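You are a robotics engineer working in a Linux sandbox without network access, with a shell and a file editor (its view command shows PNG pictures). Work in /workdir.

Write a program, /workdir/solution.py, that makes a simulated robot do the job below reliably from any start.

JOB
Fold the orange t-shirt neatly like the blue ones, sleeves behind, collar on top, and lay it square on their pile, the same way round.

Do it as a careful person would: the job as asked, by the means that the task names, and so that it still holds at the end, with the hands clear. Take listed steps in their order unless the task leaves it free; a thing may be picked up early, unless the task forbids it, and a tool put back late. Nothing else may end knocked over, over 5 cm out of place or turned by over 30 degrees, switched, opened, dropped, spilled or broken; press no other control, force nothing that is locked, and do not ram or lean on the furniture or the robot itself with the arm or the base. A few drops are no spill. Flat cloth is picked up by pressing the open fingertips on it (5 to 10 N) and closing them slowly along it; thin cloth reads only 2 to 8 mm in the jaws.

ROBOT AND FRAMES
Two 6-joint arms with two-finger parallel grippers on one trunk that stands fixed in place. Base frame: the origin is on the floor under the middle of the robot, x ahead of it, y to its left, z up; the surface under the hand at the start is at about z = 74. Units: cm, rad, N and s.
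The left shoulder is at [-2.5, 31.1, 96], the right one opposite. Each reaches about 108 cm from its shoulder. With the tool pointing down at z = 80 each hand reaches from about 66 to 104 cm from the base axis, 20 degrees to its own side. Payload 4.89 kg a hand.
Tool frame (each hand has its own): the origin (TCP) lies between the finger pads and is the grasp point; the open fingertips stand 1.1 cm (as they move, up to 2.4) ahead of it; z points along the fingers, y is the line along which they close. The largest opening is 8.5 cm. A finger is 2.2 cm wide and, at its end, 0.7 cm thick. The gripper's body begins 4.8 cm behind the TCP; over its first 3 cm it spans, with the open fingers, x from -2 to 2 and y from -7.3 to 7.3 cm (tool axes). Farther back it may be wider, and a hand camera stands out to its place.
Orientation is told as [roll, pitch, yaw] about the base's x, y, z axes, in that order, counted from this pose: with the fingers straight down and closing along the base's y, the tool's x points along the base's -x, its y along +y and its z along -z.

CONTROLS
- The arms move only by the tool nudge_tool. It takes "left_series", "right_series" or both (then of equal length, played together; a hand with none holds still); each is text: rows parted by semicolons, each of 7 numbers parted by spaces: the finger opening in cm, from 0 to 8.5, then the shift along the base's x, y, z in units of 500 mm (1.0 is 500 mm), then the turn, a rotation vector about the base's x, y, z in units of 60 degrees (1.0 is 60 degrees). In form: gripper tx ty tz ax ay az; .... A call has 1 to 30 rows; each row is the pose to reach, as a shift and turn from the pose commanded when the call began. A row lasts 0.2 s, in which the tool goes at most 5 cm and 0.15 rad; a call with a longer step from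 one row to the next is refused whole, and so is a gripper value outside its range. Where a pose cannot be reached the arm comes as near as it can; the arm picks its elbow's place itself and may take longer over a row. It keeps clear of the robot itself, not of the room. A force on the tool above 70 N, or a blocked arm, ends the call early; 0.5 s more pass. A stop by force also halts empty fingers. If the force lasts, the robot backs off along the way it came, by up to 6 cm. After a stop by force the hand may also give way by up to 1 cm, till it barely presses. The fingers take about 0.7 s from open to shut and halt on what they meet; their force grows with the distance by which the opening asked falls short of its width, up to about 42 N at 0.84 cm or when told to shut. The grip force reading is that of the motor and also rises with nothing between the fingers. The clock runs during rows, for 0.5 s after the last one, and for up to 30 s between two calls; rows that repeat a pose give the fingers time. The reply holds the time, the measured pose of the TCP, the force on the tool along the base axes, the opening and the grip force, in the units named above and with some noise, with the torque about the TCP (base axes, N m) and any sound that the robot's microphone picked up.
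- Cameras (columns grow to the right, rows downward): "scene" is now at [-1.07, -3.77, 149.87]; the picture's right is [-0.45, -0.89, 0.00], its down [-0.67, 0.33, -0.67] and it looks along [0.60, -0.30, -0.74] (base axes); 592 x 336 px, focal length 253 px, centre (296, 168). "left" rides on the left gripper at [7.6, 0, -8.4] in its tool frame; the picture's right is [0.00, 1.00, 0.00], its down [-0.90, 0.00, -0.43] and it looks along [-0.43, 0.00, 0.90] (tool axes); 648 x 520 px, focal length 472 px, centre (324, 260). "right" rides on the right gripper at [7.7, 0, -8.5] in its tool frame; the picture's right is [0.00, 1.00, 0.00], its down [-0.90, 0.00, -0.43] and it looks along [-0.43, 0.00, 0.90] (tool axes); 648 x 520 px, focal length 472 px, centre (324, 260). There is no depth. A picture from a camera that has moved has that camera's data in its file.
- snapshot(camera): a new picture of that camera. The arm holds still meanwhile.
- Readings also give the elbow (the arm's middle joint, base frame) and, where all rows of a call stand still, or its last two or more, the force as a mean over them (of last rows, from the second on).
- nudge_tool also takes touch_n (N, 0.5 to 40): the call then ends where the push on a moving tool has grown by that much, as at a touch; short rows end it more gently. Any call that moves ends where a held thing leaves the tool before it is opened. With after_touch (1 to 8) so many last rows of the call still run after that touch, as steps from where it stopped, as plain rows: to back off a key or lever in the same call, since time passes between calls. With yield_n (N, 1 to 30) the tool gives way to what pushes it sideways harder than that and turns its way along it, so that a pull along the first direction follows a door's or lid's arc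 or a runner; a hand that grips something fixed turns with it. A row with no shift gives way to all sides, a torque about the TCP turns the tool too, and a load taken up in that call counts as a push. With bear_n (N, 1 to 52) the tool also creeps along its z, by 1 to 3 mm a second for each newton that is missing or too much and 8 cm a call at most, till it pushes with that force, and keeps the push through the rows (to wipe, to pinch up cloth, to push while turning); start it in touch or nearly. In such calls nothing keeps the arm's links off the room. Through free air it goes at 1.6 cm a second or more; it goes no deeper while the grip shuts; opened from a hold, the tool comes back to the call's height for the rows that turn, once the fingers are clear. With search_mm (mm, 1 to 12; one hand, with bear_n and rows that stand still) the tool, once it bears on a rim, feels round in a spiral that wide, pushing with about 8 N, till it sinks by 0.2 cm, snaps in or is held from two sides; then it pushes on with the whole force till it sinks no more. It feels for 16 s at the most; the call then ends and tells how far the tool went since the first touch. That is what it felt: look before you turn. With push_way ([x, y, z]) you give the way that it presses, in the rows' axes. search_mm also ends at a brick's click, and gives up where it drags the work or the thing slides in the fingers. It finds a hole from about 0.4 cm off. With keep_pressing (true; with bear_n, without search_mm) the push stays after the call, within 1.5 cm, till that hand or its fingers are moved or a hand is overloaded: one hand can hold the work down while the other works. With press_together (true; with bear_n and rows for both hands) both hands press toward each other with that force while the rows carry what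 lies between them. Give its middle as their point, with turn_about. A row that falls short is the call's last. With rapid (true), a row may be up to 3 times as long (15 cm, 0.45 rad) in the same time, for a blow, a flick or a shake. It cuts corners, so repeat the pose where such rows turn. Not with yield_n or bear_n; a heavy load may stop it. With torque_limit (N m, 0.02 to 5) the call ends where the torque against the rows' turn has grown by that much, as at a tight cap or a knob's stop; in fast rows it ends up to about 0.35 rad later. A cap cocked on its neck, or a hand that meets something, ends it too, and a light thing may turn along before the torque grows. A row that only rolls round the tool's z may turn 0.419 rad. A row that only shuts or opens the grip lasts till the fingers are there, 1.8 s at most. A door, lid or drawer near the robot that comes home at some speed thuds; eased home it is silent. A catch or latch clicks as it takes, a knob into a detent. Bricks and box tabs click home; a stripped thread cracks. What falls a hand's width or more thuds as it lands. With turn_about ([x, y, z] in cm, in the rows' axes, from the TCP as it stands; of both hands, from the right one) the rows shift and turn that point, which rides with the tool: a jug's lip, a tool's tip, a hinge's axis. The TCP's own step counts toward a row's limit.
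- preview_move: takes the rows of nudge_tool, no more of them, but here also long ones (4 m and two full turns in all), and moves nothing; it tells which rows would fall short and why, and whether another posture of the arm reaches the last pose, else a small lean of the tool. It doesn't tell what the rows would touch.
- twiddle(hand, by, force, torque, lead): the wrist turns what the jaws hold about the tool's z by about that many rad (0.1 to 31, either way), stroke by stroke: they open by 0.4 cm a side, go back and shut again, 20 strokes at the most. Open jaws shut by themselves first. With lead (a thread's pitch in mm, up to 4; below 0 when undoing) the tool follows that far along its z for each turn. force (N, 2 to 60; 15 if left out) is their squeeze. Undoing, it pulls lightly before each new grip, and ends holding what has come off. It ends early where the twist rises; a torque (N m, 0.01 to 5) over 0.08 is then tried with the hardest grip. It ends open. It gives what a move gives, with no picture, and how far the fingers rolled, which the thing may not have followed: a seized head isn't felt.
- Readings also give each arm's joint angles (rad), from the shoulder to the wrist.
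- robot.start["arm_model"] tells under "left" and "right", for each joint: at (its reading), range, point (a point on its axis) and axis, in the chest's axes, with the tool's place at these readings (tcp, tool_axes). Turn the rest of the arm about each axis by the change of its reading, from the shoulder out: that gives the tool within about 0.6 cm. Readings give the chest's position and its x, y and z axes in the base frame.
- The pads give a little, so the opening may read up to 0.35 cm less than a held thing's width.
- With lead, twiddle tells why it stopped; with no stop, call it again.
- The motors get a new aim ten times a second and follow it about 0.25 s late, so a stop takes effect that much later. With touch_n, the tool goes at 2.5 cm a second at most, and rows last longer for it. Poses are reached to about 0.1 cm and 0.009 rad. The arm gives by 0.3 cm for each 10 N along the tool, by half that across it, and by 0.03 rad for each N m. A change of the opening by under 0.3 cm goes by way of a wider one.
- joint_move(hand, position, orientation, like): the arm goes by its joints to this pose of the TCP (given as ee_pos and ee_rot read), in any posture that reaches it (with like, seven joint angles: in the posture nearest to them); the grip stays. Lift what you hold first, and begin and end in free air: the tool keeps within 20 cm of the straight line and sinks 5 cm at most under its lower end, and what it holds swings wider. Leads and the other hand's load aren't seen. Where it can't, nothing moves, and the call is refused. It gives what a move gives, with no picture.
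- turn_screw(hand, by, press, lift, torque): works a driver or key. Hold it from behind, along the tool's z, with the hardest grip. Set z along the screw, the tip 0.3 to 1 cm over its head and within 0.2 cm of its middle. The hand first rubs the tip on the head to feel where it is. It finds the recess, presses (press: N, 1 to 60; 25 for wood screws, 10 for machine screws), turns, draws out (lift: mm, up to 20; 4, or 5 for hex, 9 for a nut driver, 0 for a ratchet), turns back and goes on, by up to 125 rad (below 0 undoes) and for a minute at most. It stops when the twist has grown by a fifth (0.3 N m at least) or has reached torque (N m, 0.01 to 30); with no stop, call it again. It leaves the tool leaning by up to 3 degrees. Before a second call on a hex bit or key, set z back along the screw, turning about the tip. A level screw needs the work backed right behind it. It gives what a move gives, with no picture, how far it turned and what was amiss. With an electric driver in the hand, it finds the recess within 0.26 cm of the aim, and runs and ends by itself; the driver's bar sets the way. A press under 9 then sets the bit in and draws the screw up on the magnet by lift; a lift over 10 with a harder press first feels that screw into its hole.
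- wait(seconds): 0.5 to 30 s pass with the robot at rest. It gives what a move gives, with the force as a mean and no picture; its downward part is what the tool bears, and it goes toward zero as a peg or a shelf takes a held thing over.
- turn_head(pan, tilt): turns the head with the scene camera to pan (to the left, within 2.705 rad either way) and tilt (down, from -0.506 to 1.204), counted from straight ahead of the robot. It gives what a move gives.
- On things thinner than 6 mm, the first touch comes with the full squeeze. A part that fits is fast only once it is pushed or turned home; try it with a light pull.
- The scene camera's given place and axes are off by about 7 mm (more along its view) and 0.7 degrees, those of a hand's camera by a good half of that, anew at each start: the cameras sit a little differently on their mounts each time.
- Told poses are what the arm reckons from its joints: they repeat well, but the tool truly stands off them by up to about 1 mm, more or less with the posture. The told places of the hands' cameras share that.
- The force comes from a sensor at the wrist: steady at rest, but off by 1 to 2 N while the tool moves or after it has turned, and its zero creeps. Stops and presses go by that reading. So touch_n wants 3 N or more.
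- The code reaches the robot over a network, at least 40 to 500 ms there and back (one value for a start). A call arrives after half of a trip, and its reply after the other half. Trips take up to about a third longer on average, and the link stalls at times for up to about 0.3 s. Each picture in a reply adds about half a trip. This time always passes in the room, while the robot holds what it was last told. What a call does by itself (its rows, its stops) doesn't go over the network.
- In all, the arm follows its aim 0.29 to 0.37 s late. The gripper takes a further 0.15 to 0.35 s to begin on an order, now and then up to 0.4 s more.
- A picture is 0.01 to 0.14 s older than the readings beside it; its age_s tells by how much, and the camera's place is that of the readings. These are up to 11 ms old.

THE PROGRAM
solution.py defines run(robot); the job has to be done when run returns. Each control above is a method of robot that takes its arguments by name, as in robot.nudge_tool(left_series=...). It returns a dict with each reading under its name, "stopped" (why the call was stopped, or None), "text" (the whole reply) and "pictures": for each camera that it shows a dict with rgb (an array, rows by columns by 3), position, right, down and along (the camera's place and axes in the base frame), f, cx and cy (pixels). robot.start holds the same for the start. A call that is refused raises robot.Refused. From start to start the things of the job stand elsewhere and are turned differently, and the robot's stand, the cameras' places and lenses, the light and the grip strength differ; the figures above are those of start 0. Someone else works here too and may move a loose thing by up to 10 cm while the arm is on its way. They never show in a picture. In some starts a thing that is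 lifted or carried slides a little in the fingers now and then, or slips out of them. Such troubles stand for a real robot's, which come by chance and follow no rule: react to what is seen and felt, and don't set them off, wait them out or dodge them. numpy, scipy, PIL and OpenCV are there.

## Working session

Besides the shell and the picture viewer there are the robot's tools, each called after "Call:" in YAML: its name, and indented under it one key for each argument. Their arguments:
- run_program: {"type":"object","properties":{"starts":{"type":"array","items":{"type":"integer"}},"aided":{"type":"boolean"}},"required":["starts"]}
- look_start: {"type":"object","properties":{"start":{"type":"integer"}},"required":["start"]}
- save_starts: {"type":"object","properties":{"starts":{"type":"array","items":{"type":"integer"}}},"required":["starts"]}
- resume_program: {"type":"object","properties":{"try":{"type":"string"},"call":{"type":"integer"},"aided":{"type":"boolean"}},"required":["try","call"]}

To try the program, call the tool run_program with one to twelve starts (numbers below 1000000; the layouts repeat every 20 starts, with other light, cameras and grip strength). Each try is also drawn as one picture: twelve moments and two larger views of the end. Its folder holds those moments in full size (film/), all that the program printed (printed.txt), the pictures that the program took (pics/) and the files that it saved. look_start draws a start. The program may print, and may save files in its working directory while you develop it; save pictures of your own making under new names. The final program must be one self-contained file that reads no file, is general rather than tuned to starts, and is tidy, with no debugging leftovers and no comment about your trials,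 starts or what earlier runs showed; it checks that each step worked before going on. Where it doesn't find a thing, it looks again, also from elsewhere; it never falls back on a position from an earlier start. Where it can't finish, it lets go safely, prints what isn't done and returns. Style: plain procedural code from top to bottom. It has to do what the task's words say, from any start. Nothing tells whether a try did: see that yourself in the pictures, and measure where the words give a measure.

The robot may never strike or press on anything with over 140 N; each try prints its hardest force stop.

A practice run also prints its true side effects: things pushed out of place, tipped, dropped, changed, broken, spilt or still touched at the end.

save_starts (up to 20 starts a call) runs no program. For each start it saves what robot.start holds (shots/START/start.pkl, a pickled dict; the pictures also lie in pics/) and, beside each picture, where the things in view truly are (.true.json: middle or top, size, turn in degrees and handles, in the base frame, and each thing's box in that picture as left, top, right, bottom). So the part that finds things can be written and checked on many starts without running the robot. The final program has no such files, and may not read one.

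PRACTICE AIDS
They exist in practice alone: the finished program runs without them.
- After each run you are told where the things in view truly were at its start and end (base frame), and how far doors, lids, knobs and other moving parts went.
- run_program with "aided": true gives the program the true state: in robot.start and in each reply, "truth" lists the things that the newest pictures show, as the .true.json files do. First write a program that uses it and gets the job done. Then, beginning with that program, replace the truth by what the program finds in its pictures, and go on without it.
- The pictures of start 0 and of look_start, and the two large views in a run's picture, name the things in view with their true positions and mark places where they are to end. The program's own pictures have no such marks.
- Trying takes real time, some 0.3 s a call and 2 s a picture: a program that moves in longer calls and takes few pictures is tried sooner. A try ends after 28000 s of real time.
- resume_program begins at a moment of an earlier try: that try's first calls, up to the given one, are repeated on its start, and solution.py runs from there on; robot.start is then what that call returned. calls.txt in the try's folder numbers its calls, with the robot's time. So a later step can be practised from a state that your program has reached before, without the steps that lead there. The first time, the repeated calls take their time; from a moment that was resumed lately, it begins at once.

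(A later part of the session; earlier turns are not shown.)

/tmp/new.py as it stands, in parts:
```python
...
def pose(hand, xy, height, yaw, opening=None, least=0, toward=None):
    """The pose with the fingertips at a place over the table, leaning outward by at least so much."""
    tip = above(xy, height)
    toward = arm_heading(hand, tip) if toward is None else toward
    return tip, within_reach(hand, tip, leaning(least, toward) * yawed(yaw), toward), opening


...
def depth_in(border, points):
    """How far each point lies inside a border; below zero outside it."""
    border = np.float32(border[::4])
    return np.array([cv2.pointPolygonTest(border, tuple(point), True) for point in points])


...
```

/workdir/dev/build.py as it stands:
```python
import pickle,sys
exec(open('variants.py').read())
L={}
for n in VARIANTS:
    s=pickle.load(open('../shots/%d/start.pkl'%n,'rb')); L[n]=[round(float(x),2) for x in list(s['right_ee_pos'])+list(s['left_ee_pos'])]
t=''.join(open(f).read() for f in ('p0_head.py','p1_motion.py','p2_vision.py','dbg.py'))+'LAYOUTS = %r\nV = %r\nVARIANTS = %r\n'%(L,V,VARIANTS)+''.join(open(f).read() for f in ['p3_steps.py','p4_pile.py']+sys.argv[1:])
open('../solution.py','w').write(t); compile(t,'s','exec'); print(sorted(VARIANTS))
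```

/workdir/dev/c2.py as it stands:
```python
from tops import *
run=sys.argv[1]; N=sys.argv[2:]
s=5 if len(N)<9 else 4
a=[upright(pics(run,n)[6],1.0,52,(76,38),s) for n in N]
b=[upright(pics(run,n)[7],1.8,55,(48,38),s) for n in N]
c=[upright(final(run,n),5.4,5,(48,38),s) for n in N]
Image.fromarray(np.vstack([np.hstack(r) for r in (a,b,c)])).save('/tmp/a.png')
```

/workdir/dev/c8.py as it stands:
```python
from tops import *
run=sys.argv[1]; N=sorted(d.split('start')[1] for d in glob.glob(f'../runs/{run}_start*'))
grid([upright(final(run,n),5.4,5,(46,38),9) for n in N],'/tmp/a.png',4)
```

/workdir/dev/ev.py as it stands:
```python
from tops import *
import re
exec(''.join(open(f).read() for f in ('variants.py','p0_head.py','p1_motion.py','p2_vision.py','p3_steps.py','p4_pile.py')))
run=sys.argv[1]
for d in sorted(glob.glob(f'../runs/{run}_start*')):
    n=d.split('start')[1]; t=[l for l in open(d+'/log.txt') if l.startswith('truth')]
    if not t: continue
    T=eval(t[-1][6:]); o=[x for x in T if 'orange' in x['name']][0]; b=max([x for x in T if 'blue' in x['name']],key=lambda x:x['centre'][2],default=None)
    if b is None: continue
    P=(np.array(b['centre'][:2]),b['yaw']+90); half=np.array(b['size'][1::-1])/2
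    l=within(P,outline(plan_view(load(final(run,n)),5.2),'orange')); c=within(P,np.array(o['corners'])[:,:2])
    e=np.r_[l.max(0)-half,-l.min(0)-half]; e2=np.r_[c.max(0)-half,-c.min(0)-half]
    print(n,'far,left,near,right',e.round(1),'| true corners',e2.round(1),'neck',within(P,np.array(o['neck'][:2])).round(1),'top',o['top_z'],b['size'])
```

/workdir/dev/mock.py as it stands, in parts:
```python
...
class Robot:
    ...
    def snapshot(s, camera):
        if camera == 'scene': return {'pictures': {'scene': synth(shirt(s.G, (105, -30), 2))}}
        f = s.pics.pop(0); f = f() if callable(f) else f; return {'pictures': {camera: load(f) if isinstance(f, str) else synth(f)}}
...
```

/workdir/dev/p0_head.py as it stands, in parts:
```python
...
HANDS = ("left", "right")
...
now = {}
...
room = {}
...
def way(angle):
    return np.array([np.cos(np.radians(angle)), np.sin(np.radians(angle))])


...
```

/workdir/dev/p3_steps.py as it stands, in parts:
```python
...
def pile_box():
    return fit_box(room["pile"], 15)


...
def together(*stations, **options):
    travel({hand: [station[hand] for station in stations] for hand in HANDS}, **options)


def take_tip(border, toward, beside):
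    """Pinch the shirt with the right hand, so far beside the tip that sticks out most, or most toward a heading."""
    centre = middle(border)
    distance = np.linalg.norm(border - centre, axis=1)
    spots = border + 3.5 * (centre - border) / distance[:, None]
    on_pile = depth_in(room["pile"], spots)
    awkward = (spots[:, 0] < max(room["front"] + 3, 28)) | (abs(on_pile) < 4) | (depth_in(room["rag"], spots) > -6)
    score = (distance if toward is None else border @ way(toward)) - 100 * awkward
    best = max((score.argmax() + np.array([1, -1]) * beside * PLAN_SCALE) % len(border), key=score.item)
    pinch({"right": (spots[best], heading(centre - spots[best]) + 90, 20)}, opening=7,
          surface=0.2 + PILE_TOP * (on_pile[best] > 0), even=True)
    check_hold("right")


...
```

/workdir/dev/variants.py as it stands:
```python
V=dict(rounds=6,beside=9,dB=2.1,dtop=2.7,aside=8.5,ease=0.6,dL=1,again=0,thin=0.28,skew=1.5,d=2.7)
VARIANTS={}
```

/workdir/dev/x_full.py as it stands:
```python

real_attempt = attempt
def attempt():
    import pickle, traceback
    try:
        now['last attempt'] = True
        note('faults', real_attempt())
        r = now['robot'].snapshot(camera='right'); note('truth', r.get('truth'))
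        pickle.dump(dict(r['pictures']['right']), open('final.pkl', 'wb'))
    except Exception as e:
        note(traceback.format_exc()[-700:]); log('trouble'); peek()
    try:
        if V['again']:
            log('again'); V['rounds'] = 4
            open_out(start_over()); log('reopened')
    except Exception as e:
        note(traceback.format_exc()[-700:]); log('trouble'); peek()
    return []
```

Call:
resume_program:
  try: "030_start122"
  call: 26
  aided: true

```text
start 122: the program ran to its end; ended at 87 s after 8 calls; force stops 0; side effects: work tee is still touched; picture: runs/032_start122/film.png
truly, at the start (base frame, cm): orange t-shirt middle [59.8, -34.7, 78.4], its own corners (two of the hem, then the upper outer ends) [[50.4, -35.8, 74.5], [60.9, -32.8, 74.2], [52.1, -47.8, 75.2], [52.8, -28.9, 74.1]], the middle of its top edge [71.0, -37.7, 74.4], 12% lying open; green rag middle [72.7, 2.6, 76.1], its own corners [[73.2, 8.7, 74.2], [64.5, 5.1, 74.2], [80.1, 4.7, 76.4], [82.9, 3.9, 74.1]], 24% lying open
truly, at the end (base frame, cm): orange t-shirt middle [40.3, -31.5, 113.4], its own corners (two of the hem, then the upper outer ends) [[44.9, -20.8, 77.0], [41.3, -52.7, 79.9], [43.7, -52.3, 127.4], [38.8, -12.3, 118.2]], the middle of its top edge [36.9, -27.8, 140.5], 9% lying open
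{'clock': 81.0, 'left_ee_pos': [38.31, -17.58, 144.05], 'left_contact_force': [-1.1, -3.5, -1.3], 'left_mean force': [-1.24, -3.32, -0.89], 'left_moment': [0.35, -0.12, 0.29], 'left_width': 0.37, 'left_grip_force': 25.0, 'right_ee_pos': [38.99, -49.82, 142.34], 'right_contact_force': [0.2, 1.3, -1.6], 'right_mean force': [0.12, 1.62, -1.11], 'right_moment': [-0.12, 0.03, -0.01], 'right_width': 0.41, 'right_grip_force': 2.7}
{'clock': 83.0, 'left_ee_pos': [38.3, -17.58, 144.05], 'left_contact_force': [-0.9, -3.2, -0.9], 'left_mean force': [-0.89, -3.35, -1.06], 'left_moment': [0.33, -0.05, 0.27], 'left_width': 0.37, 'left_grip_force': 24.9, 'right_ee_pos': [39.0, -49.82, 142.34], 'right_contact_force': [0.2, 1.1, -1.8], 'right_mean force': [0.31, 1.25, -1.59], 'right_moment': [-0.08, 0.06, -0.01], 'right_width': 0.41, 'right_grip_force': 2.4}
{'clock': 84.2, 'left_ee_pos': [38.31, -17.58, 144.05], 'left_contact_force': [-1.1, -3.3, -1.2], 'left_mean force': [-0.94, -3.35, -1.09], 'left_moment': [0.33, -0.12, 0.29], 'left_width': 0.37, 'left_grip_force': 24.9, 'right_ee_pos': [39.0, -49.82, 142.34], 'right_contact_force': [0.2, 1.2, -1.3], 'right_mean force': [0.37, 1.21, -1.59], 'right_moment': [-0.1, 0.04, -0.01], 'right_width': 0.41, 'right_grip_force': 2.6}
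{'clock': 85.3, 'left_ee_pos': [38.31, -17.58, 144.05], 'left_contact_force': [-0.9, -3.6, -1.1], 'left_mean force': [-1.01, -3.39, -1.05], 'left_moment': [0.36, -0.09, 0.29], 'left_width': 0.37, 'left_grip_force': 25.1, 'right_ee_pos': [39.0, -49.82, 142.34], 'right_contact_force': [0.2, 1.3, -1.2], 'right_mean force': [0.3, 1.36, -1.5], 'right_moment': [-0.11, 0.06, -0.01], 'right_width': 0.41, 'right_grip_force': 2.4}
{'clock': 86.5, 'left_ee_pos': [38.3, -17.58, 144.05], 'left_contact_force': [-1.1, -3.6, -1.0], 'left_mean force': [-1.07, -3.48, -0.99], 'left_moment': [0.39, -0.1, 0.29], 'left_width': 0.37, 'left_grip_force': 24.6, 'right_ee_pos': [39.0, -49.82, 142.34], 'right_contact_force': [0.4, 1.2, -1.3], 'right_mean force': [0.26, 1.35, -1.39], 'right_moment': [-0.1, 0.07, -0.01], 'right_width': 0.41, 'right_grip_force': 2.3}
```

```bash
cd /workdir; cp dev/final_030.py solution.py; ls runs/032_start122/pics runs/032_start122/film; python3 -c "
from PIL import Image; import glob
fs=sorted(glob.glob('runs/032_start122/pics/*.png'))[-4:]
im=Image.new('RGB',(1296,1040))
for i,f in enumerate(fs): im.paste(Image.open(f),((i%2)*648,(i//2)*520))
im.save('/tmp/a.png')"
```

```text
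runs/032_start122/film:
00_0s.png
01_6s.png
02_21s.png
03_29s.png
04_34s.png
05_40s.png
06_53s.png
07_60s.png
08_67s.png
09_72s.png
10_82s.png
11_87s.png

runs/032_start122/pics:
040_right.json
040_right.png
041_left.json
041_left.png
042_scene.json
042_scene.png
047_right.json
047_right.png
```

View /tmp/a.png

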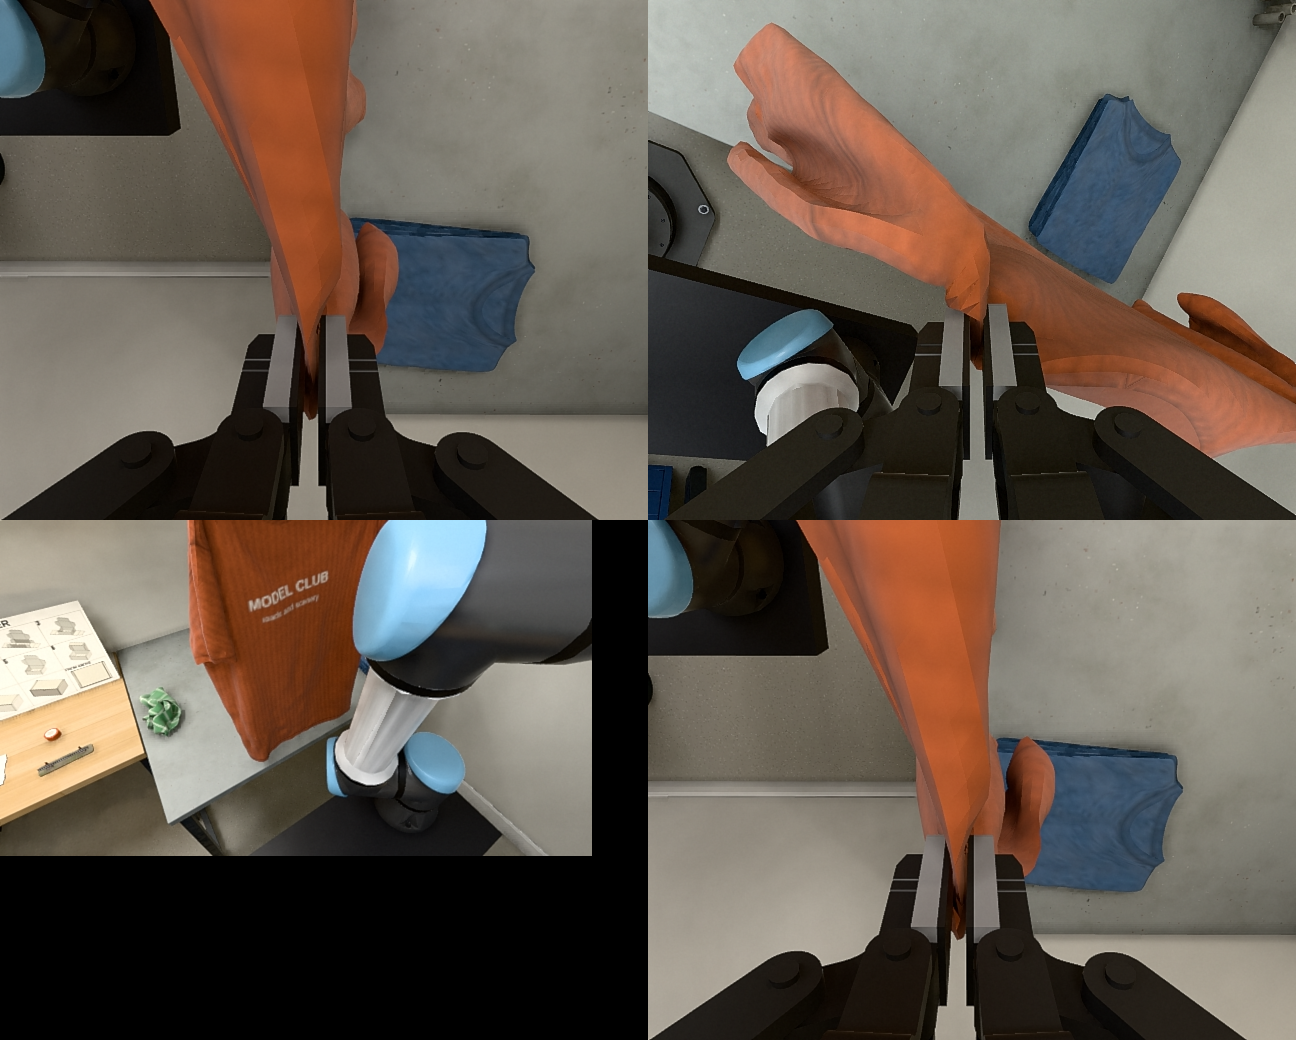

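```bash
cd /workdir/dev; grep -l "grip_force" ../runs/*/printed.txt ../runs/*/log.txt 2>/dev/null | head; cat > /tmp/tr.py <<'E'

def trial():
    def show():
        r = now['reading']
        print(r['clock'], *[(r[h + '_ee_pos'], r[h + '_contact_force'], r[h + '_width'], r[h + '_grip_force']) for h in HANDS])
    show()
    x, y, line = max(room["front"] + 3, 37), room["left"] - 15, pile_box()[3] / 2 - 2.1
    def held_at(ahead, height, least=0):
        return {"left": pose("left", (x + ahead, y), height, -150, least=least),
                "right": pose("right", (x + ahead, y - 19.7 - line), height - 2, -90, least=least)}
    try:
        for st in ((5, 62.5, 5), (10, 57, 10), (19, 49.5, 17), (28, 42, 25), (48, 24, 30)):
            together(held_at(*st), step=3.5); show()
    except Trouble as t:
        print(t); show()
    now['robot'].snapshot(camera='right')
E
python3 res.py 030 122 /tmp/tr.py
```

```text
../runs/003_start0/printed.txt
../runs/004_start0/printed.txt
../runs/004_start1/printed.txt
../runs/004_start2/printed.txt
../runs/004_start3/printed.txt
../runs/005_start4/printed.txt
../runs/005_start8/printed.txt
../runs/005_start9/printed.txt
../runs/031_start122/printed.txt
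../runs/032_start122/printed.txt
```

Call:
resume_program:
  try: "030_start122"
  call: 26
  aided: true

```text
start 122: the program ran to its end; ended at 91 s after 6 calls; force stops 0; side effects: work tee is still touched; picture: runs/033_start122/film.png
truly, at the start (base frame, cm): orange t-shirt middle [59.8, -34.7, 78.4], its own corners (two of the hem, then the upper outer ends) [[50.4, -35.8, 74.5], [60.9, -32.8, 74.2], [52.1, -47.8, 75.2], [52.8, -28.9, 74.1]], the middle of its top edge [71.0, -37.7, 74.4], 12% lying open; green rag middle [72.7, 2.6, 76.1], its own corners [[73.2, 8.7, 74.2], [64.5, 5.1, 74.2], [80.1, 4.7, 76.4], [82.9, 3.9, 74.1]], 24% lying open
truly, at the end (base frame, cm): orange t-shirt middle [73.4, -31.1, 80.0], its own corners (two of the hem, then the upper outer ends) [[42.7, -18.5, 74.3], [46.1, -52.6, 74.2], [91.8, -51.3, 83.6], [82.3, -12.0, 76.0]], the middle of its top edge [85.1, -27.8, 96.1], 56% lying open; green rag middle [72.7, 2.6, 76.1], its own corners [[73.2, 8.7, 74.2], [64.5, 5.1, 74.2], [80.1, 4.7, 76.4], [82.9, 3.9, 74.1]], 24% lying open
81.0 ([38.31, -17.58, 144.05], [-1.1, -3.5, -1.3], 0.37, 25.0) ([38.99, -49.82, 142.34], [0.2, 1.3, -1.6], 0.41, 2.7)
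82.4 ([43.31, -17.72, 138.76], [-1.1, -3.5, -1.2], 0.37, 25.0) ([43.81, -49.59, 136.93], [0.4, 1.1, -1.5], 0.41, 2.0)
83.8 ([48.47, -17.9, 133.3], [-0.9, -3.4, -0.9], 0.37, 25.0) ([48.64, -49.63, 131.43], [0.1, 1.1, -0.4], 0.41, 2.6)
85.4 ([57.43, -17.87, 125.83], [-1.6, -3.6, -0.7], 0.37, 24.5) ([57.39, -49.53, 123.84], [0.3, 0.3, -0.5], 0.41, 2.5)
87.8 ([66.22, -17.88, 118.12], [-0.9, -2.9, -0.6], 0.37, 24.8) ([66.02, -49.46, 116.11], [0.1, 0.2, -0.6], 0.41, 2.8)
91.1 ([85.88, -17.84, 100.08], [-0.8, -3.1, -0.7], 0.37, 24.6) ([85.83, -49.59, 98.15], [0.4, 0.8, 0.1], 0.41, 2.7)
```

```bash
cd /workdir; cp dev/final_030.py solution.py
```

```text
(no output)
```

```bash
cd /workdir; grep -ho "_width[^a-z]*[0-9.]*[^a-z]*[a-z]*_grip_force[^a-z]*[0-9.]*" runs/00[345]_start*/printed.txt | sort | uniq -c | sort -rn | head -30; grep -h "grip_force" runs/004_start0/printed.txt | head -5 | cut -c1-400; grep -l "force on the tool" runs/*/printed.txt runs/*/log.txt | head -20; grep -h "force on the tool" runs/*/printed.txt runs/*/log.txt | cut -c1-200 | head -20
```

```text
left_grip_force: 0.0
runs/005_start0/printed.txt
runs/005_start1/printed.txt
runs/005_start10/printed.txt
runs/005_start11/printed.txt
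runs/005_start2/printed.txt
runs/005_start3/printed.txt
runs/005_start5/printed.txt
runs/005_start6/printed.txt
runs/005_start7/printed.txt
runs/005_start9/printed.txt
runs/007_start1/printed.txt
runs/010_start16/printed.txt
runs/010_start3/printed.txt
runs/030_start122/printed.txt
runs/031_start122/printed.txt
runs/023_start45/log.txt
stopped: stopped in row 17 (left hand): the force on the tool changed by as much as was asked; the commanded pose now lies on the row's line, as far along as the tool got
stopped: stopped in row 12 (right hand): the force on the tool changed by as much as was asked; the commanded pose now lies on the row's line, as far along as the tool got
stopped: stopped in row 7 (right hand): the force on the tool changed by as much as was asked; the commanded pose now lies on the row's line, as far along as the tool got
stopped: stopped in row 15 (left hand): the force on the tool changed by as much as was asked; the commanded pose now lies on the row's line, as far along as the tool got
stopped: stopped in row 11 (left hand): the force on the tool changed by as much as was asked; the commanded pose now lies on the row's line, as far along as the tool got
stopped: stopped in row 6 (left hand): the force on the tool changed by as much as was asked; the commanded pose now lies on the row's line, as far along as the tool got
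stopped: stopped in row 14 (left hand): the force on the tool changed by as much as was asked; the commanded pose now lies on the row's line, as far along as the tool got
stopped: stopped in row 12 (left hand): the force on the tool changed by as much as was asked; the commanded pose now lies on the row's line, as far along as the tool got
stopped: stopped in row 12 (left hand): the force on the tool changed by as much as was asked; the commanded pose now lies on the row's line, as far along as the tool got
stopped: stopped in row 11 (left hand): the force on the tool changed by as much as was asked; the commanded pose now lies on the row's line, as far along as the tool got
stopped: stopped in row 8 (right hand): the force on the tool changed by as much as was asked; the commanded pose now lies on the row's line, as far along as the tool got
stopped: stopped in row 11 (right hand): the force on the tool changed by as much as was asked; the commanded pose now lies on the row's line, as far along as the tool got
stopped: stopped in row 15 (right hand): the force on the tool changed by as much as was asked; the commanded pose now lies on the row's line, as far along as the tool got
stopped: stopped in row 12 (left hand): the force on the tool changed by as much as was asked; the commanded pose now lies on the row's line, as far along as the tool got
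stopped: stopped in row 9 (left hand): the force on the tool changed by as much as was asked; the commanded pose now lies on the row's line, as far along as the tool got
stopped: stopped in row 4 (left hand): the force on the tool changed by as much as was asked; the commanded pose now lies on the row's line, as far along as the tool got
<run_path>.Trouble: stopped in row 6 (right hand): the force on the tool passed its limit at 70 N (the readings are from after the stop); the commanded pose is now the measured one
<run_path>.Trouble: stopped in row 6 (right hand): the force on the tool passed its limit at 70 N (the readings are from after the stop); the commanded pose is now the measured one
This attempt failed: stopped in row 7 (right hand): the force on the tool passed its limit at 187 N (the readings are from after the stop); the commanded pose is now the measured one
{'stopped': 'stopped in row 7 (right hand): the force on the tool passed its limit at 187 N (the readings are from after the stop); the commanded pose is now the measured one', 'clock': 83.0, 'left_ee
```

```bash
cd /workdir; grep -B8 -A3 "force on the tool" runs/023_start45/log.txt | cut -c1-250; grep -h -B12 -A3 "passed its limit" runs/010_start16/printed.txt | cut -c1-200 | head -40; grep -h "grip_force\|_width" runs/004_start*/printed.txt runs/005_start[489]/printed.txt runs/003_start0/printed.txt | head -20 | cut -c1-200; cat dev/p3_steps.py | grep -n "log(\|peek(\|note(" 
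```

```text
 in put_down
    travel({"left": [parked()]} if hand == "right" else {"right": [pose("right", (38, left - 78), 50, 0)]})
    ~~~~~~^^^^^^^^^^^^^^^^^^^^^^^^^^^^^^^^^^^^^^^^^^^^^^^^^^^^^^^^^^^^^^^^^^^^^^^^^^^^^^^^^^^^^^^^^^^^^^^^^
  File "solution.py", line 195, in travel
    play({hand: poses[1:] + poses[-1:] * rest for hand, poses in rows.items()}, **options)
    ~~~~^^^^^^^^^^^^^^^^^^^^^^^^^^^^^^^^^^^^^^^^^^^^^^^^^^^^^^^^^^^^^^^^^^^^^^^^^^^^^^^^^^
  File "solution.py", line 177, in play
    raise Trouble(stopped)
<run_path>.Trouble: stopped in row 6 (left hand): the force on the tool passed its limit at 79 N (the readings are from after the stop); the commanded pose is now the measured one

[ 5944 361.6] trouble        L [35.1, 9.0, 122.2] 0.72 [0.9, -2.2, -0.1] R [37.5, -67.7, 123.6] 6.08 [-1.6, 0.1, -1.4]
  File "<frozen runpy>", line 203, in _run_module_as_main
  File "<frozen runpy>", line 88, in _run_code
  File "solution.py", line 489, in run
    travel({"right": [shifted("right", [-0.3, 0, 0], 8.5), shifted("right", [-0.6, 0, 0]), shifted("right", [-1, 0, 1]), shifted("right", [-2, 0, 5]), pose("right", (x + 3, y - 15), 42, 0)]})
    ~~~~~~^^^^^^^^^^^^^^^^^^^^^^^^^^^^^^^^^^^^^^^^^^^^^^^^^^^^^^^^^^^^^^^^^^^^^^^^^^^^^^^^^^^^^^^^^^^^^^^^^^^^^^^^^^^^^^^^^^^^^^^^^^^^^^^^^^^^^^^^^^^^^^^^^^^^^^^^^^^^^^^^^^^^^^^^^^^^^^^^^^^^^
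  File "solution.py", line 163, in travel
    play({hand: poses[1:] + poses[-1:] * rest for hand, poses in rows.items()}, **options)
    ~~~~^^^^^^^^^^^^^^^^^^^^^^^^^^^^^^^^^^^^^^^^^^^^^^^^^^^^^^^^^^^^^^^^^^^^^^^^^^^^^^^^^^
  File "solution.py", line 145, in play
    raise Trouble(stopped)
<run_path>.Trouble: stopped in row 6 (right hand): the force on the tool passed its limit at 70 N (the readings are from after the stop); the commanded pose is now the measured one
left_width: 8.51
left_grip_force: 0.0
left_width: 8.51
left_grip_force: 0.1
left_width: 8.53
left_grip_force: 0.0
left_width: 8.53
left_grip_force: 0.0
left_width: 5.0
left_grip_force: 0.1
left_width: 5.04
left_grip_force: 0.0
left_width: 0.84
left_grip_force: 41.9
left_width: 0.84
left_grip_force: 41.9
left_width: 8.51
left_grip_force: 0.0
right_width: 8.51
right_grip_force: 0.1
57:    log('survey', room['front'], room['wall'], room['left'], *fit_box(pile))
64:    log('pile', *pile_box())
81:    log('measures', box[2] - length, box[3] - width, abs(upper[:, 1]).max() - box[3] / 2, (across.max() + across.min()) / 2, np.ptp(across))
95:    note('faults', [beyond(faults, leeway)] if beyond(faults, leeway) else [])
137:    log('trail', tip - [x, left])
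146:    log('lifted')
148:    log('diagonal', left + 8.5 - y)
175:    log('put down')
189:            log('collar', *collar, misfit * 10, area(border), misfit < 0.5 and faces_up(view, border, collar))
201:            log('trouble', trouble); peek()
232:        log('tried')
253:    log('hung'); peek()
258:    log('hem', *hem)
287:    log('span', taut - length); peek()
292:    log('snapped'); peek()
302:    log('strip', *box)
338:    log('package', *box)
```

```bash
cd /workdir/dev; cat ev2.py; cat sh.py; python3 ev2.py 030 '112 52.5 -89.5 -87 70.0 -88.8;113 59.5 -76.5 -92 76.5 -77.4;114 55.4 -83.6 -87 74.3 -83.7;115 54.5 -90.3 -93 73.6 -93.9;116 46.1 -84.6 -96 63.7 -86.7;117 47.3 -79.5 -99 64.9 -80.8;118 48.0 -83.9 -86 66.8 -84.1;119 62.7 -80.1 -86 79.3 -78.4;125 52.4 -69.3 -102 71.4 -72.4;129 52.3 -99.6 -104 70.0 -103.9;131 47.3 -89.6 -83 63.6 -87.3'; python3 c8.py 030; uptime; nproc
```

```text
"""usage: ev2.py RUN  'n px py yaw neckx necky; ...' """
from tops import *
exec(open('final_022.py').read().replace('def run(','def run_('))
run=sys.argv[1]; T=[]
for row in sys.argv[2].split(';'):
    n,px,py,yaw,nx,ny=map(float,row.split()); n=int(n)
    P=(np.array([px,py]),yaw+90); half=np.array([37.2,28.6])/2
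    v=plan_view(load(final(run,n)),5.2); b=outline(v,'orange'); l=within(P,b); box=fit_box(b,P[1]); e=np.r_[l.max(0)-half,-l.min(0)-half]
    lb=within(box,b); pa=within(box,find_print(v,b))[:,1]
    T.append(np.r_[e,box[2],box[3],np.ptp(lb[:,1]),box[1]-P[1],within(P,np.array([nx,ny])),within(box,np.array([nx,ny]))[1],(pa.max()+pa.min())/2,area(b)/box[2]/np.ptp(lb[:,1])*100])
    print(n,' '.join('%5.1f'%x for x in T[-1]))
print('      far  left  near right   len   wid  wmax  turn neckx necky  inbox print fill'); print('avg',' '.join('%5.1f'%x for x in np.mean(T,0))); print('sd ',' '.join('%5.1f'%x for x in np.std(T,0)))
from tops import *
exec(open('final_022.py').read().replace('def run(','def run_('))
def meas(f,z,near):
    v=plan_view(load(f),z); b=outline(v,'orange'); box=fit_box(b,near); l=within(box,b); p=within(box,find_print(v,b))
    e=l[(l[:,0]<0)&(abs(l[:,1])<box[3]/2-3)]; k=np.polyfit(e[:,1],e[:,0],1)
    tl=l[(l[:,1]>3)][:,0].max(); tr=l[(l[:,1]<-3)][:,0].max(); nk=l[(abs(l[:,1])<3)&(l[:,0]>0),0].mean()
    fl=[np.polyfit(*l[(abs(l[:,0]-(nk-17))<12)&(s*l[:,1]>8)].T,1) for s in (1,-1)]
    return [box[1],box[2],nk-k[1],box[3],np.degrees(k[0]),np.degrees(np.polyfit(p[:,1],p[:,0],1)[0]),np.degrees((tl-tr)/14),np.degrees(fl[0][0]),np.degrees(fl[1][0])]
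T=[]
for run in sys.argv[1:]:
  for d in sorted(glob.glob(f'../runs/{run}_start*')):
    n=d.split('start')[1]; P=pics(run,n)
    if len(P)<10 or (os.path.exists(d+'/log.txt') and not os.path.exists(d+'/final.pkl')): continue
    T.append(meas(P[6],1,52)+meas(P[7],1.8,55)+meas(final(run,n),5.2,0)); t=T[-1]
    print('%3s'%n,' |'.join(' '.join('%5.1f'%x for x in t[i:i+9]) for i in (0,9,18)))
print('    '+' |'.join([' head   len   mid   wid  near print collr  left right']*3))
for nm,t in (('avg',np.mean(T,0)),('sd ',np.std(T,0))): print(nm,' |'.join(' '.join('%5.1f'%x for x in t[i:i+9]) for i in (0,9,18)))
112  -0.8  -0.1   1.2   0.5  37.6  28.3  29.1   0.0  17.5  -0.2   0.1  -0.4  90.4
113  -0.9   0.3   1.0   0.4  37.2  28.3  29.2  -0.6  17.0  -0.3   0.1  -0.1  89.8
114   2.0   0.3  -0.3   1.3  37.9  28.4  29.4  -3.3  18.9  -1.1   0.7   1.4  88.7
115   1.2  -0.7   1.2   1.3  38.5  27.1  28.1  -4.0  19.3  -2.6   0.4   0.9  88.7
116  -0.4   0.0   1.7   0.3  38.5  27.3  28.9   0.1  17.7  -0.2  -0.0   0.0  87.6
117   0.2   0.4  -1.0   0.6  36.2  28.7  29.6  -0.3  17.6   1.5   1.7   1.8  87.7
118   1.9   0.1   0.5   2.0  38.1  28.1  28.9  -5.0  18.7  -1.5   1.3   0.7  89.8
119  -1.1  -0.6  -0.5  -0.6  35.9  26.7  27.6   0.9  16.7   0.5   0.3   0.5  91.0
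125   2.1   0.1  -0.6   2.0  37.5  29.0  29.6  -3.7  19.2   0.9   3.2   2.1  89.5
129   0.2   0.7  -0.3   0.4  37.8  27.7  29.2   3.1  18.2   0.1  -1.0   0.2  87.4
131  -1.1   0.4   0.7   0.4  36.8  28.7  29.4   0.0  16.5   0.3   0.3   0.9  90.4
      far  left  near right   len   wid  wmax  turn neckx necky  inbox print fill
avg   0.3   0.1   0.3   0.8  37.5  28.0  29.0  -1.2  17.9  -0.2   0.6   0.7  89.2
sd    1.2   0.4   0.9   0.7   0.8   0.7   0.6   2.4   1.0   1.1   1.1   0.8   1.2
 16:12:35 up 18:02,  0 users,  load average: 0.00, 0.00, 0.00
2
```

View /tmp/a.png

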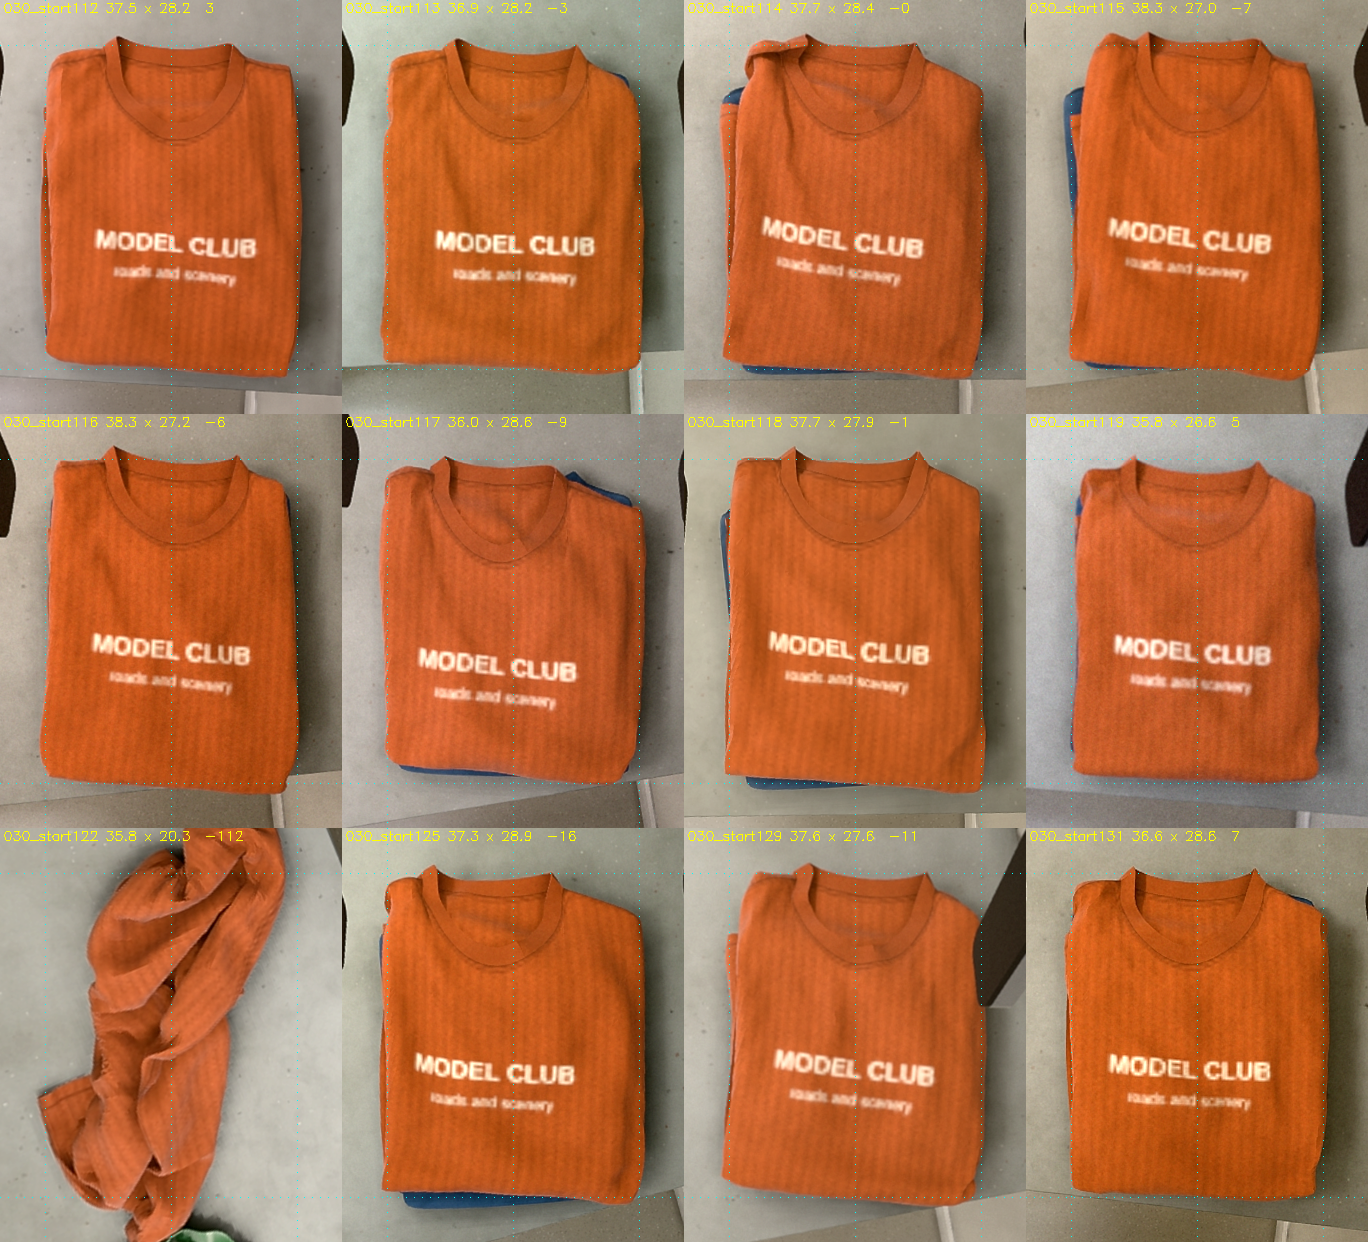

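```bash
cd /workdir/dev; python3 c2.py 030 114 115 129 125; python3 ev.py 029 | tail -16
```

```text
41 far,left,near,right [ 1.6 -0.3 -1.1  1.7] | true corners [ 0.2 -0.  -1.9  1.3] neck [19.6  0.7] top 82.0 [28.6, 37.2, 2.0]
42 far,left,near,right [-1.   0.6 -0.1  0.5] | true corners [-2.   0.4 -1.  -0.1] neck [17.9 -0.6] top 82.0 [28.6, 37.2, 2.0]
44 far,left,near,right [-1.   0.8  0.9  0.5] | true corners [-2.9 -1.7  0.3 -1.3] neck [17.3 -1.3] top 81.6 [28.6, 37.2, 2.0]
45 far,left,near,right [-0.   2.6 -1.2  0.6] | true corners [-1.7  1.1 -2.4 -1.9] neck [18.7  1.8] top 82.9 [28.6, 37.2, 2.0]
48 far,left,near,right [-0.6 -0.2  1.2  0.3] | true corners [-2.3 -0.9 -0.3 -0.1] neck [17.1 -0.7] top 82.0 [28.6, 37.2, 2.0]
53 far,left,near,right [-1.3  2.1  1.3 -0.4] | true corners [-4.  -0.1  0.9 -1.1] neck [15.   0.8] top 81.7 [28.6, 37.2, 2.0]
54 far,left,near,right [ 1.2  0.6 -0.2  1.8] | true corners [-1.4  0.6 -0.9  1. ] neck [18.2 -2.2] top 81.7 [28.6, 37.2, 2.0]
55 far,left,near,right [ 0.3  1.3 -0.4  0.1] | true corners [-2.7 -0.  -2.1 -1. ] neck [17.8 -1.3] top 81.8 [28.6, 37.2, 2.0]
56 far,left,near,right [ 1.6  0.3 -1.5  1.5] | true corners [ 0.2  0.3 -1.   1.5] neck [18.8  0.2] top 81.7 [28.6, 37.2, 2.0]
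58 far,left,near,right [-0.2  0.4 -1.2  0.5] | true corners [-2.8 -1.8 -1.2  0.3] neck [17.  -1.3] top 81.4 [28.6, 37.2, 2.0]
```

View /tmp/a.png

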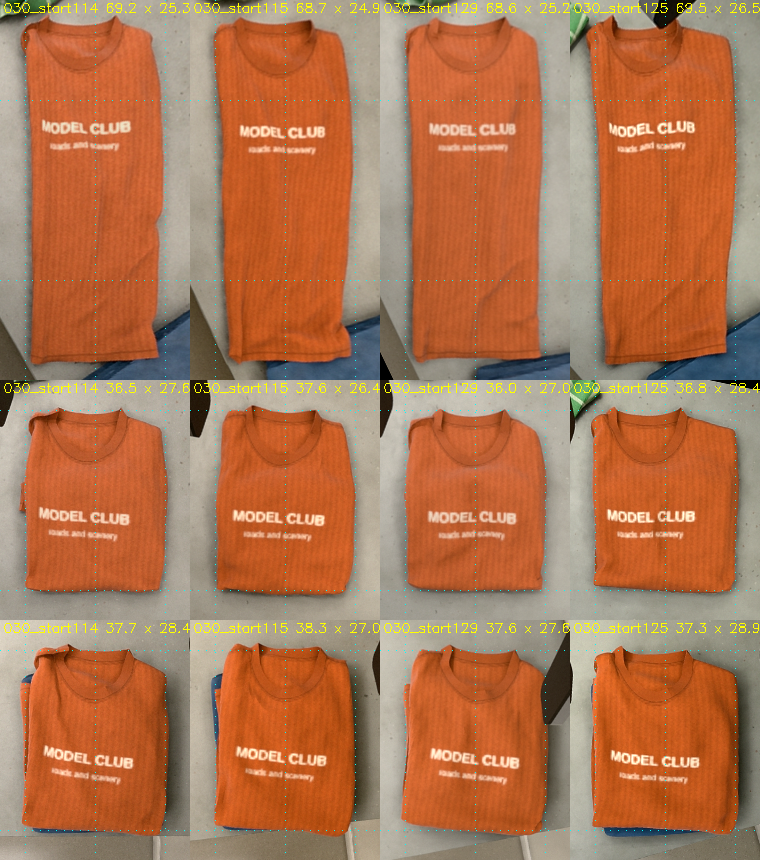

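```bash
cd /workdir/dev; mkdir -p old30; cp p?_*.py variants.py old30/; cat variants.py; cat sub.py; cat > /tmp/e.py <<'E'
import re
s=open('p3_steps.py').read()
a='''    score = (distance if toward is None else border @ way(toward)) - 100 * awkward
'''
b='''    score = (distance if toward is None else border @ way(toward)) - 100 * (awkward | (depth_in(border, spots) < 0))
'''
assert a in s; open('p3_steps.py','w').write(s.replace(a,b))
v=open('variants.py').read()
v=v.replace('dL=1,','dL=0.8,').replace('skew=1.5','skew=1').replace('d=2.7)','d=3)')
open('variants.py','w').write(v); print(v)
x=open('x_full.py').read()
if 'real_ask' not in x:
    x+='''
real_ask = ask
def ask(control, **k):
    r = real_ask(control, **k)
    with open('trace.txt', 'a') as f:
        f.write('%.1f %s | %s %s\\n' % (r['clock'], ' | '.join('%.1f %.2f %.1f %s' % (now['opening'][h], r[h + '_width'], r[h + '_grip_force'], r[h + '_contact_force']) for h in HANDS), [a for a in k if 'series' not in a], (r['stopped'] or '')[:60]))
    return r
'''
    open('x_full.py','w').write(x)
E
python3 /tmp/e.py; grep -n "V\[" p3_steps.py p4_pile.py | cut -c1-170; grep -n faults_of m2.py; sed -i 's/faults_of\(.*\)\[\]/faults_of\1{}/' m2.py; grep -n faults_of m2.py; python3 build.py x_full.py
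```

```text
V=dict(rounds=6,beside=9,dB=2.1,dtop=2.7,aside=8.5,ease=0.6,dL=1,again=0,thin=0.28,skew=1.5,d=2.7)
VARIANTS={}
def sub(f,a,b):
    s=open(f).read(); assert s.count(a)==1,(f,a,s.count(a)); open(f,'w').write(s.replace(a,b))
def block(f,a,b,t):
    s=open(f).read(); i=s.index(a); j=s.index(b,i+1) if b else len(s); open(f,'w').write(s[:i]+t+s[j:])
V=dict(rounds=6,beside=9,dB=2.1,dtop=2.7,aside=8.5,ease=0.6,dL=0.8,again=0,thin=0.28,skew=1,d=3)
VARIANTS={}

p3_steps.py:185:    for rounds_left in range(V['rounds'], -1, -1):
p3_steps.py:198:            toward, beside = 180, V['beside']
p3_steps.py:262:        if not holds("right", V['thin']):
p3_steps.py:273:    line, top, roll = width / 2 - V['dB'], width - V['dtop'], 40
p3_steps.py:293:    span = min(taut - V['ease'], length + 6)
p3_steps.py:310:    angle, length = box[1] + V['skew'], pile_box()[2] + V['dL']
p3_steps.py:330:    together(held_at(15, 21, -V['d']), held_at(end + 41.5, 23, -V['d']), held_at(end + 13, 18), held_at(end + 4.5, 10),
p4_pile.py:27:        aside = np.interp(np.linspace(length, 0, 24), [18, 24], [V['aside'], 0])
6:    fo=G['faults_of']; G['faults_of']=lambda *a,**k: fo(*a,**k) and []
6:    fo=G['faults_of']; G['faults_of']=lambda *a,**k: fo(*a,**k) and {}
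[]
```

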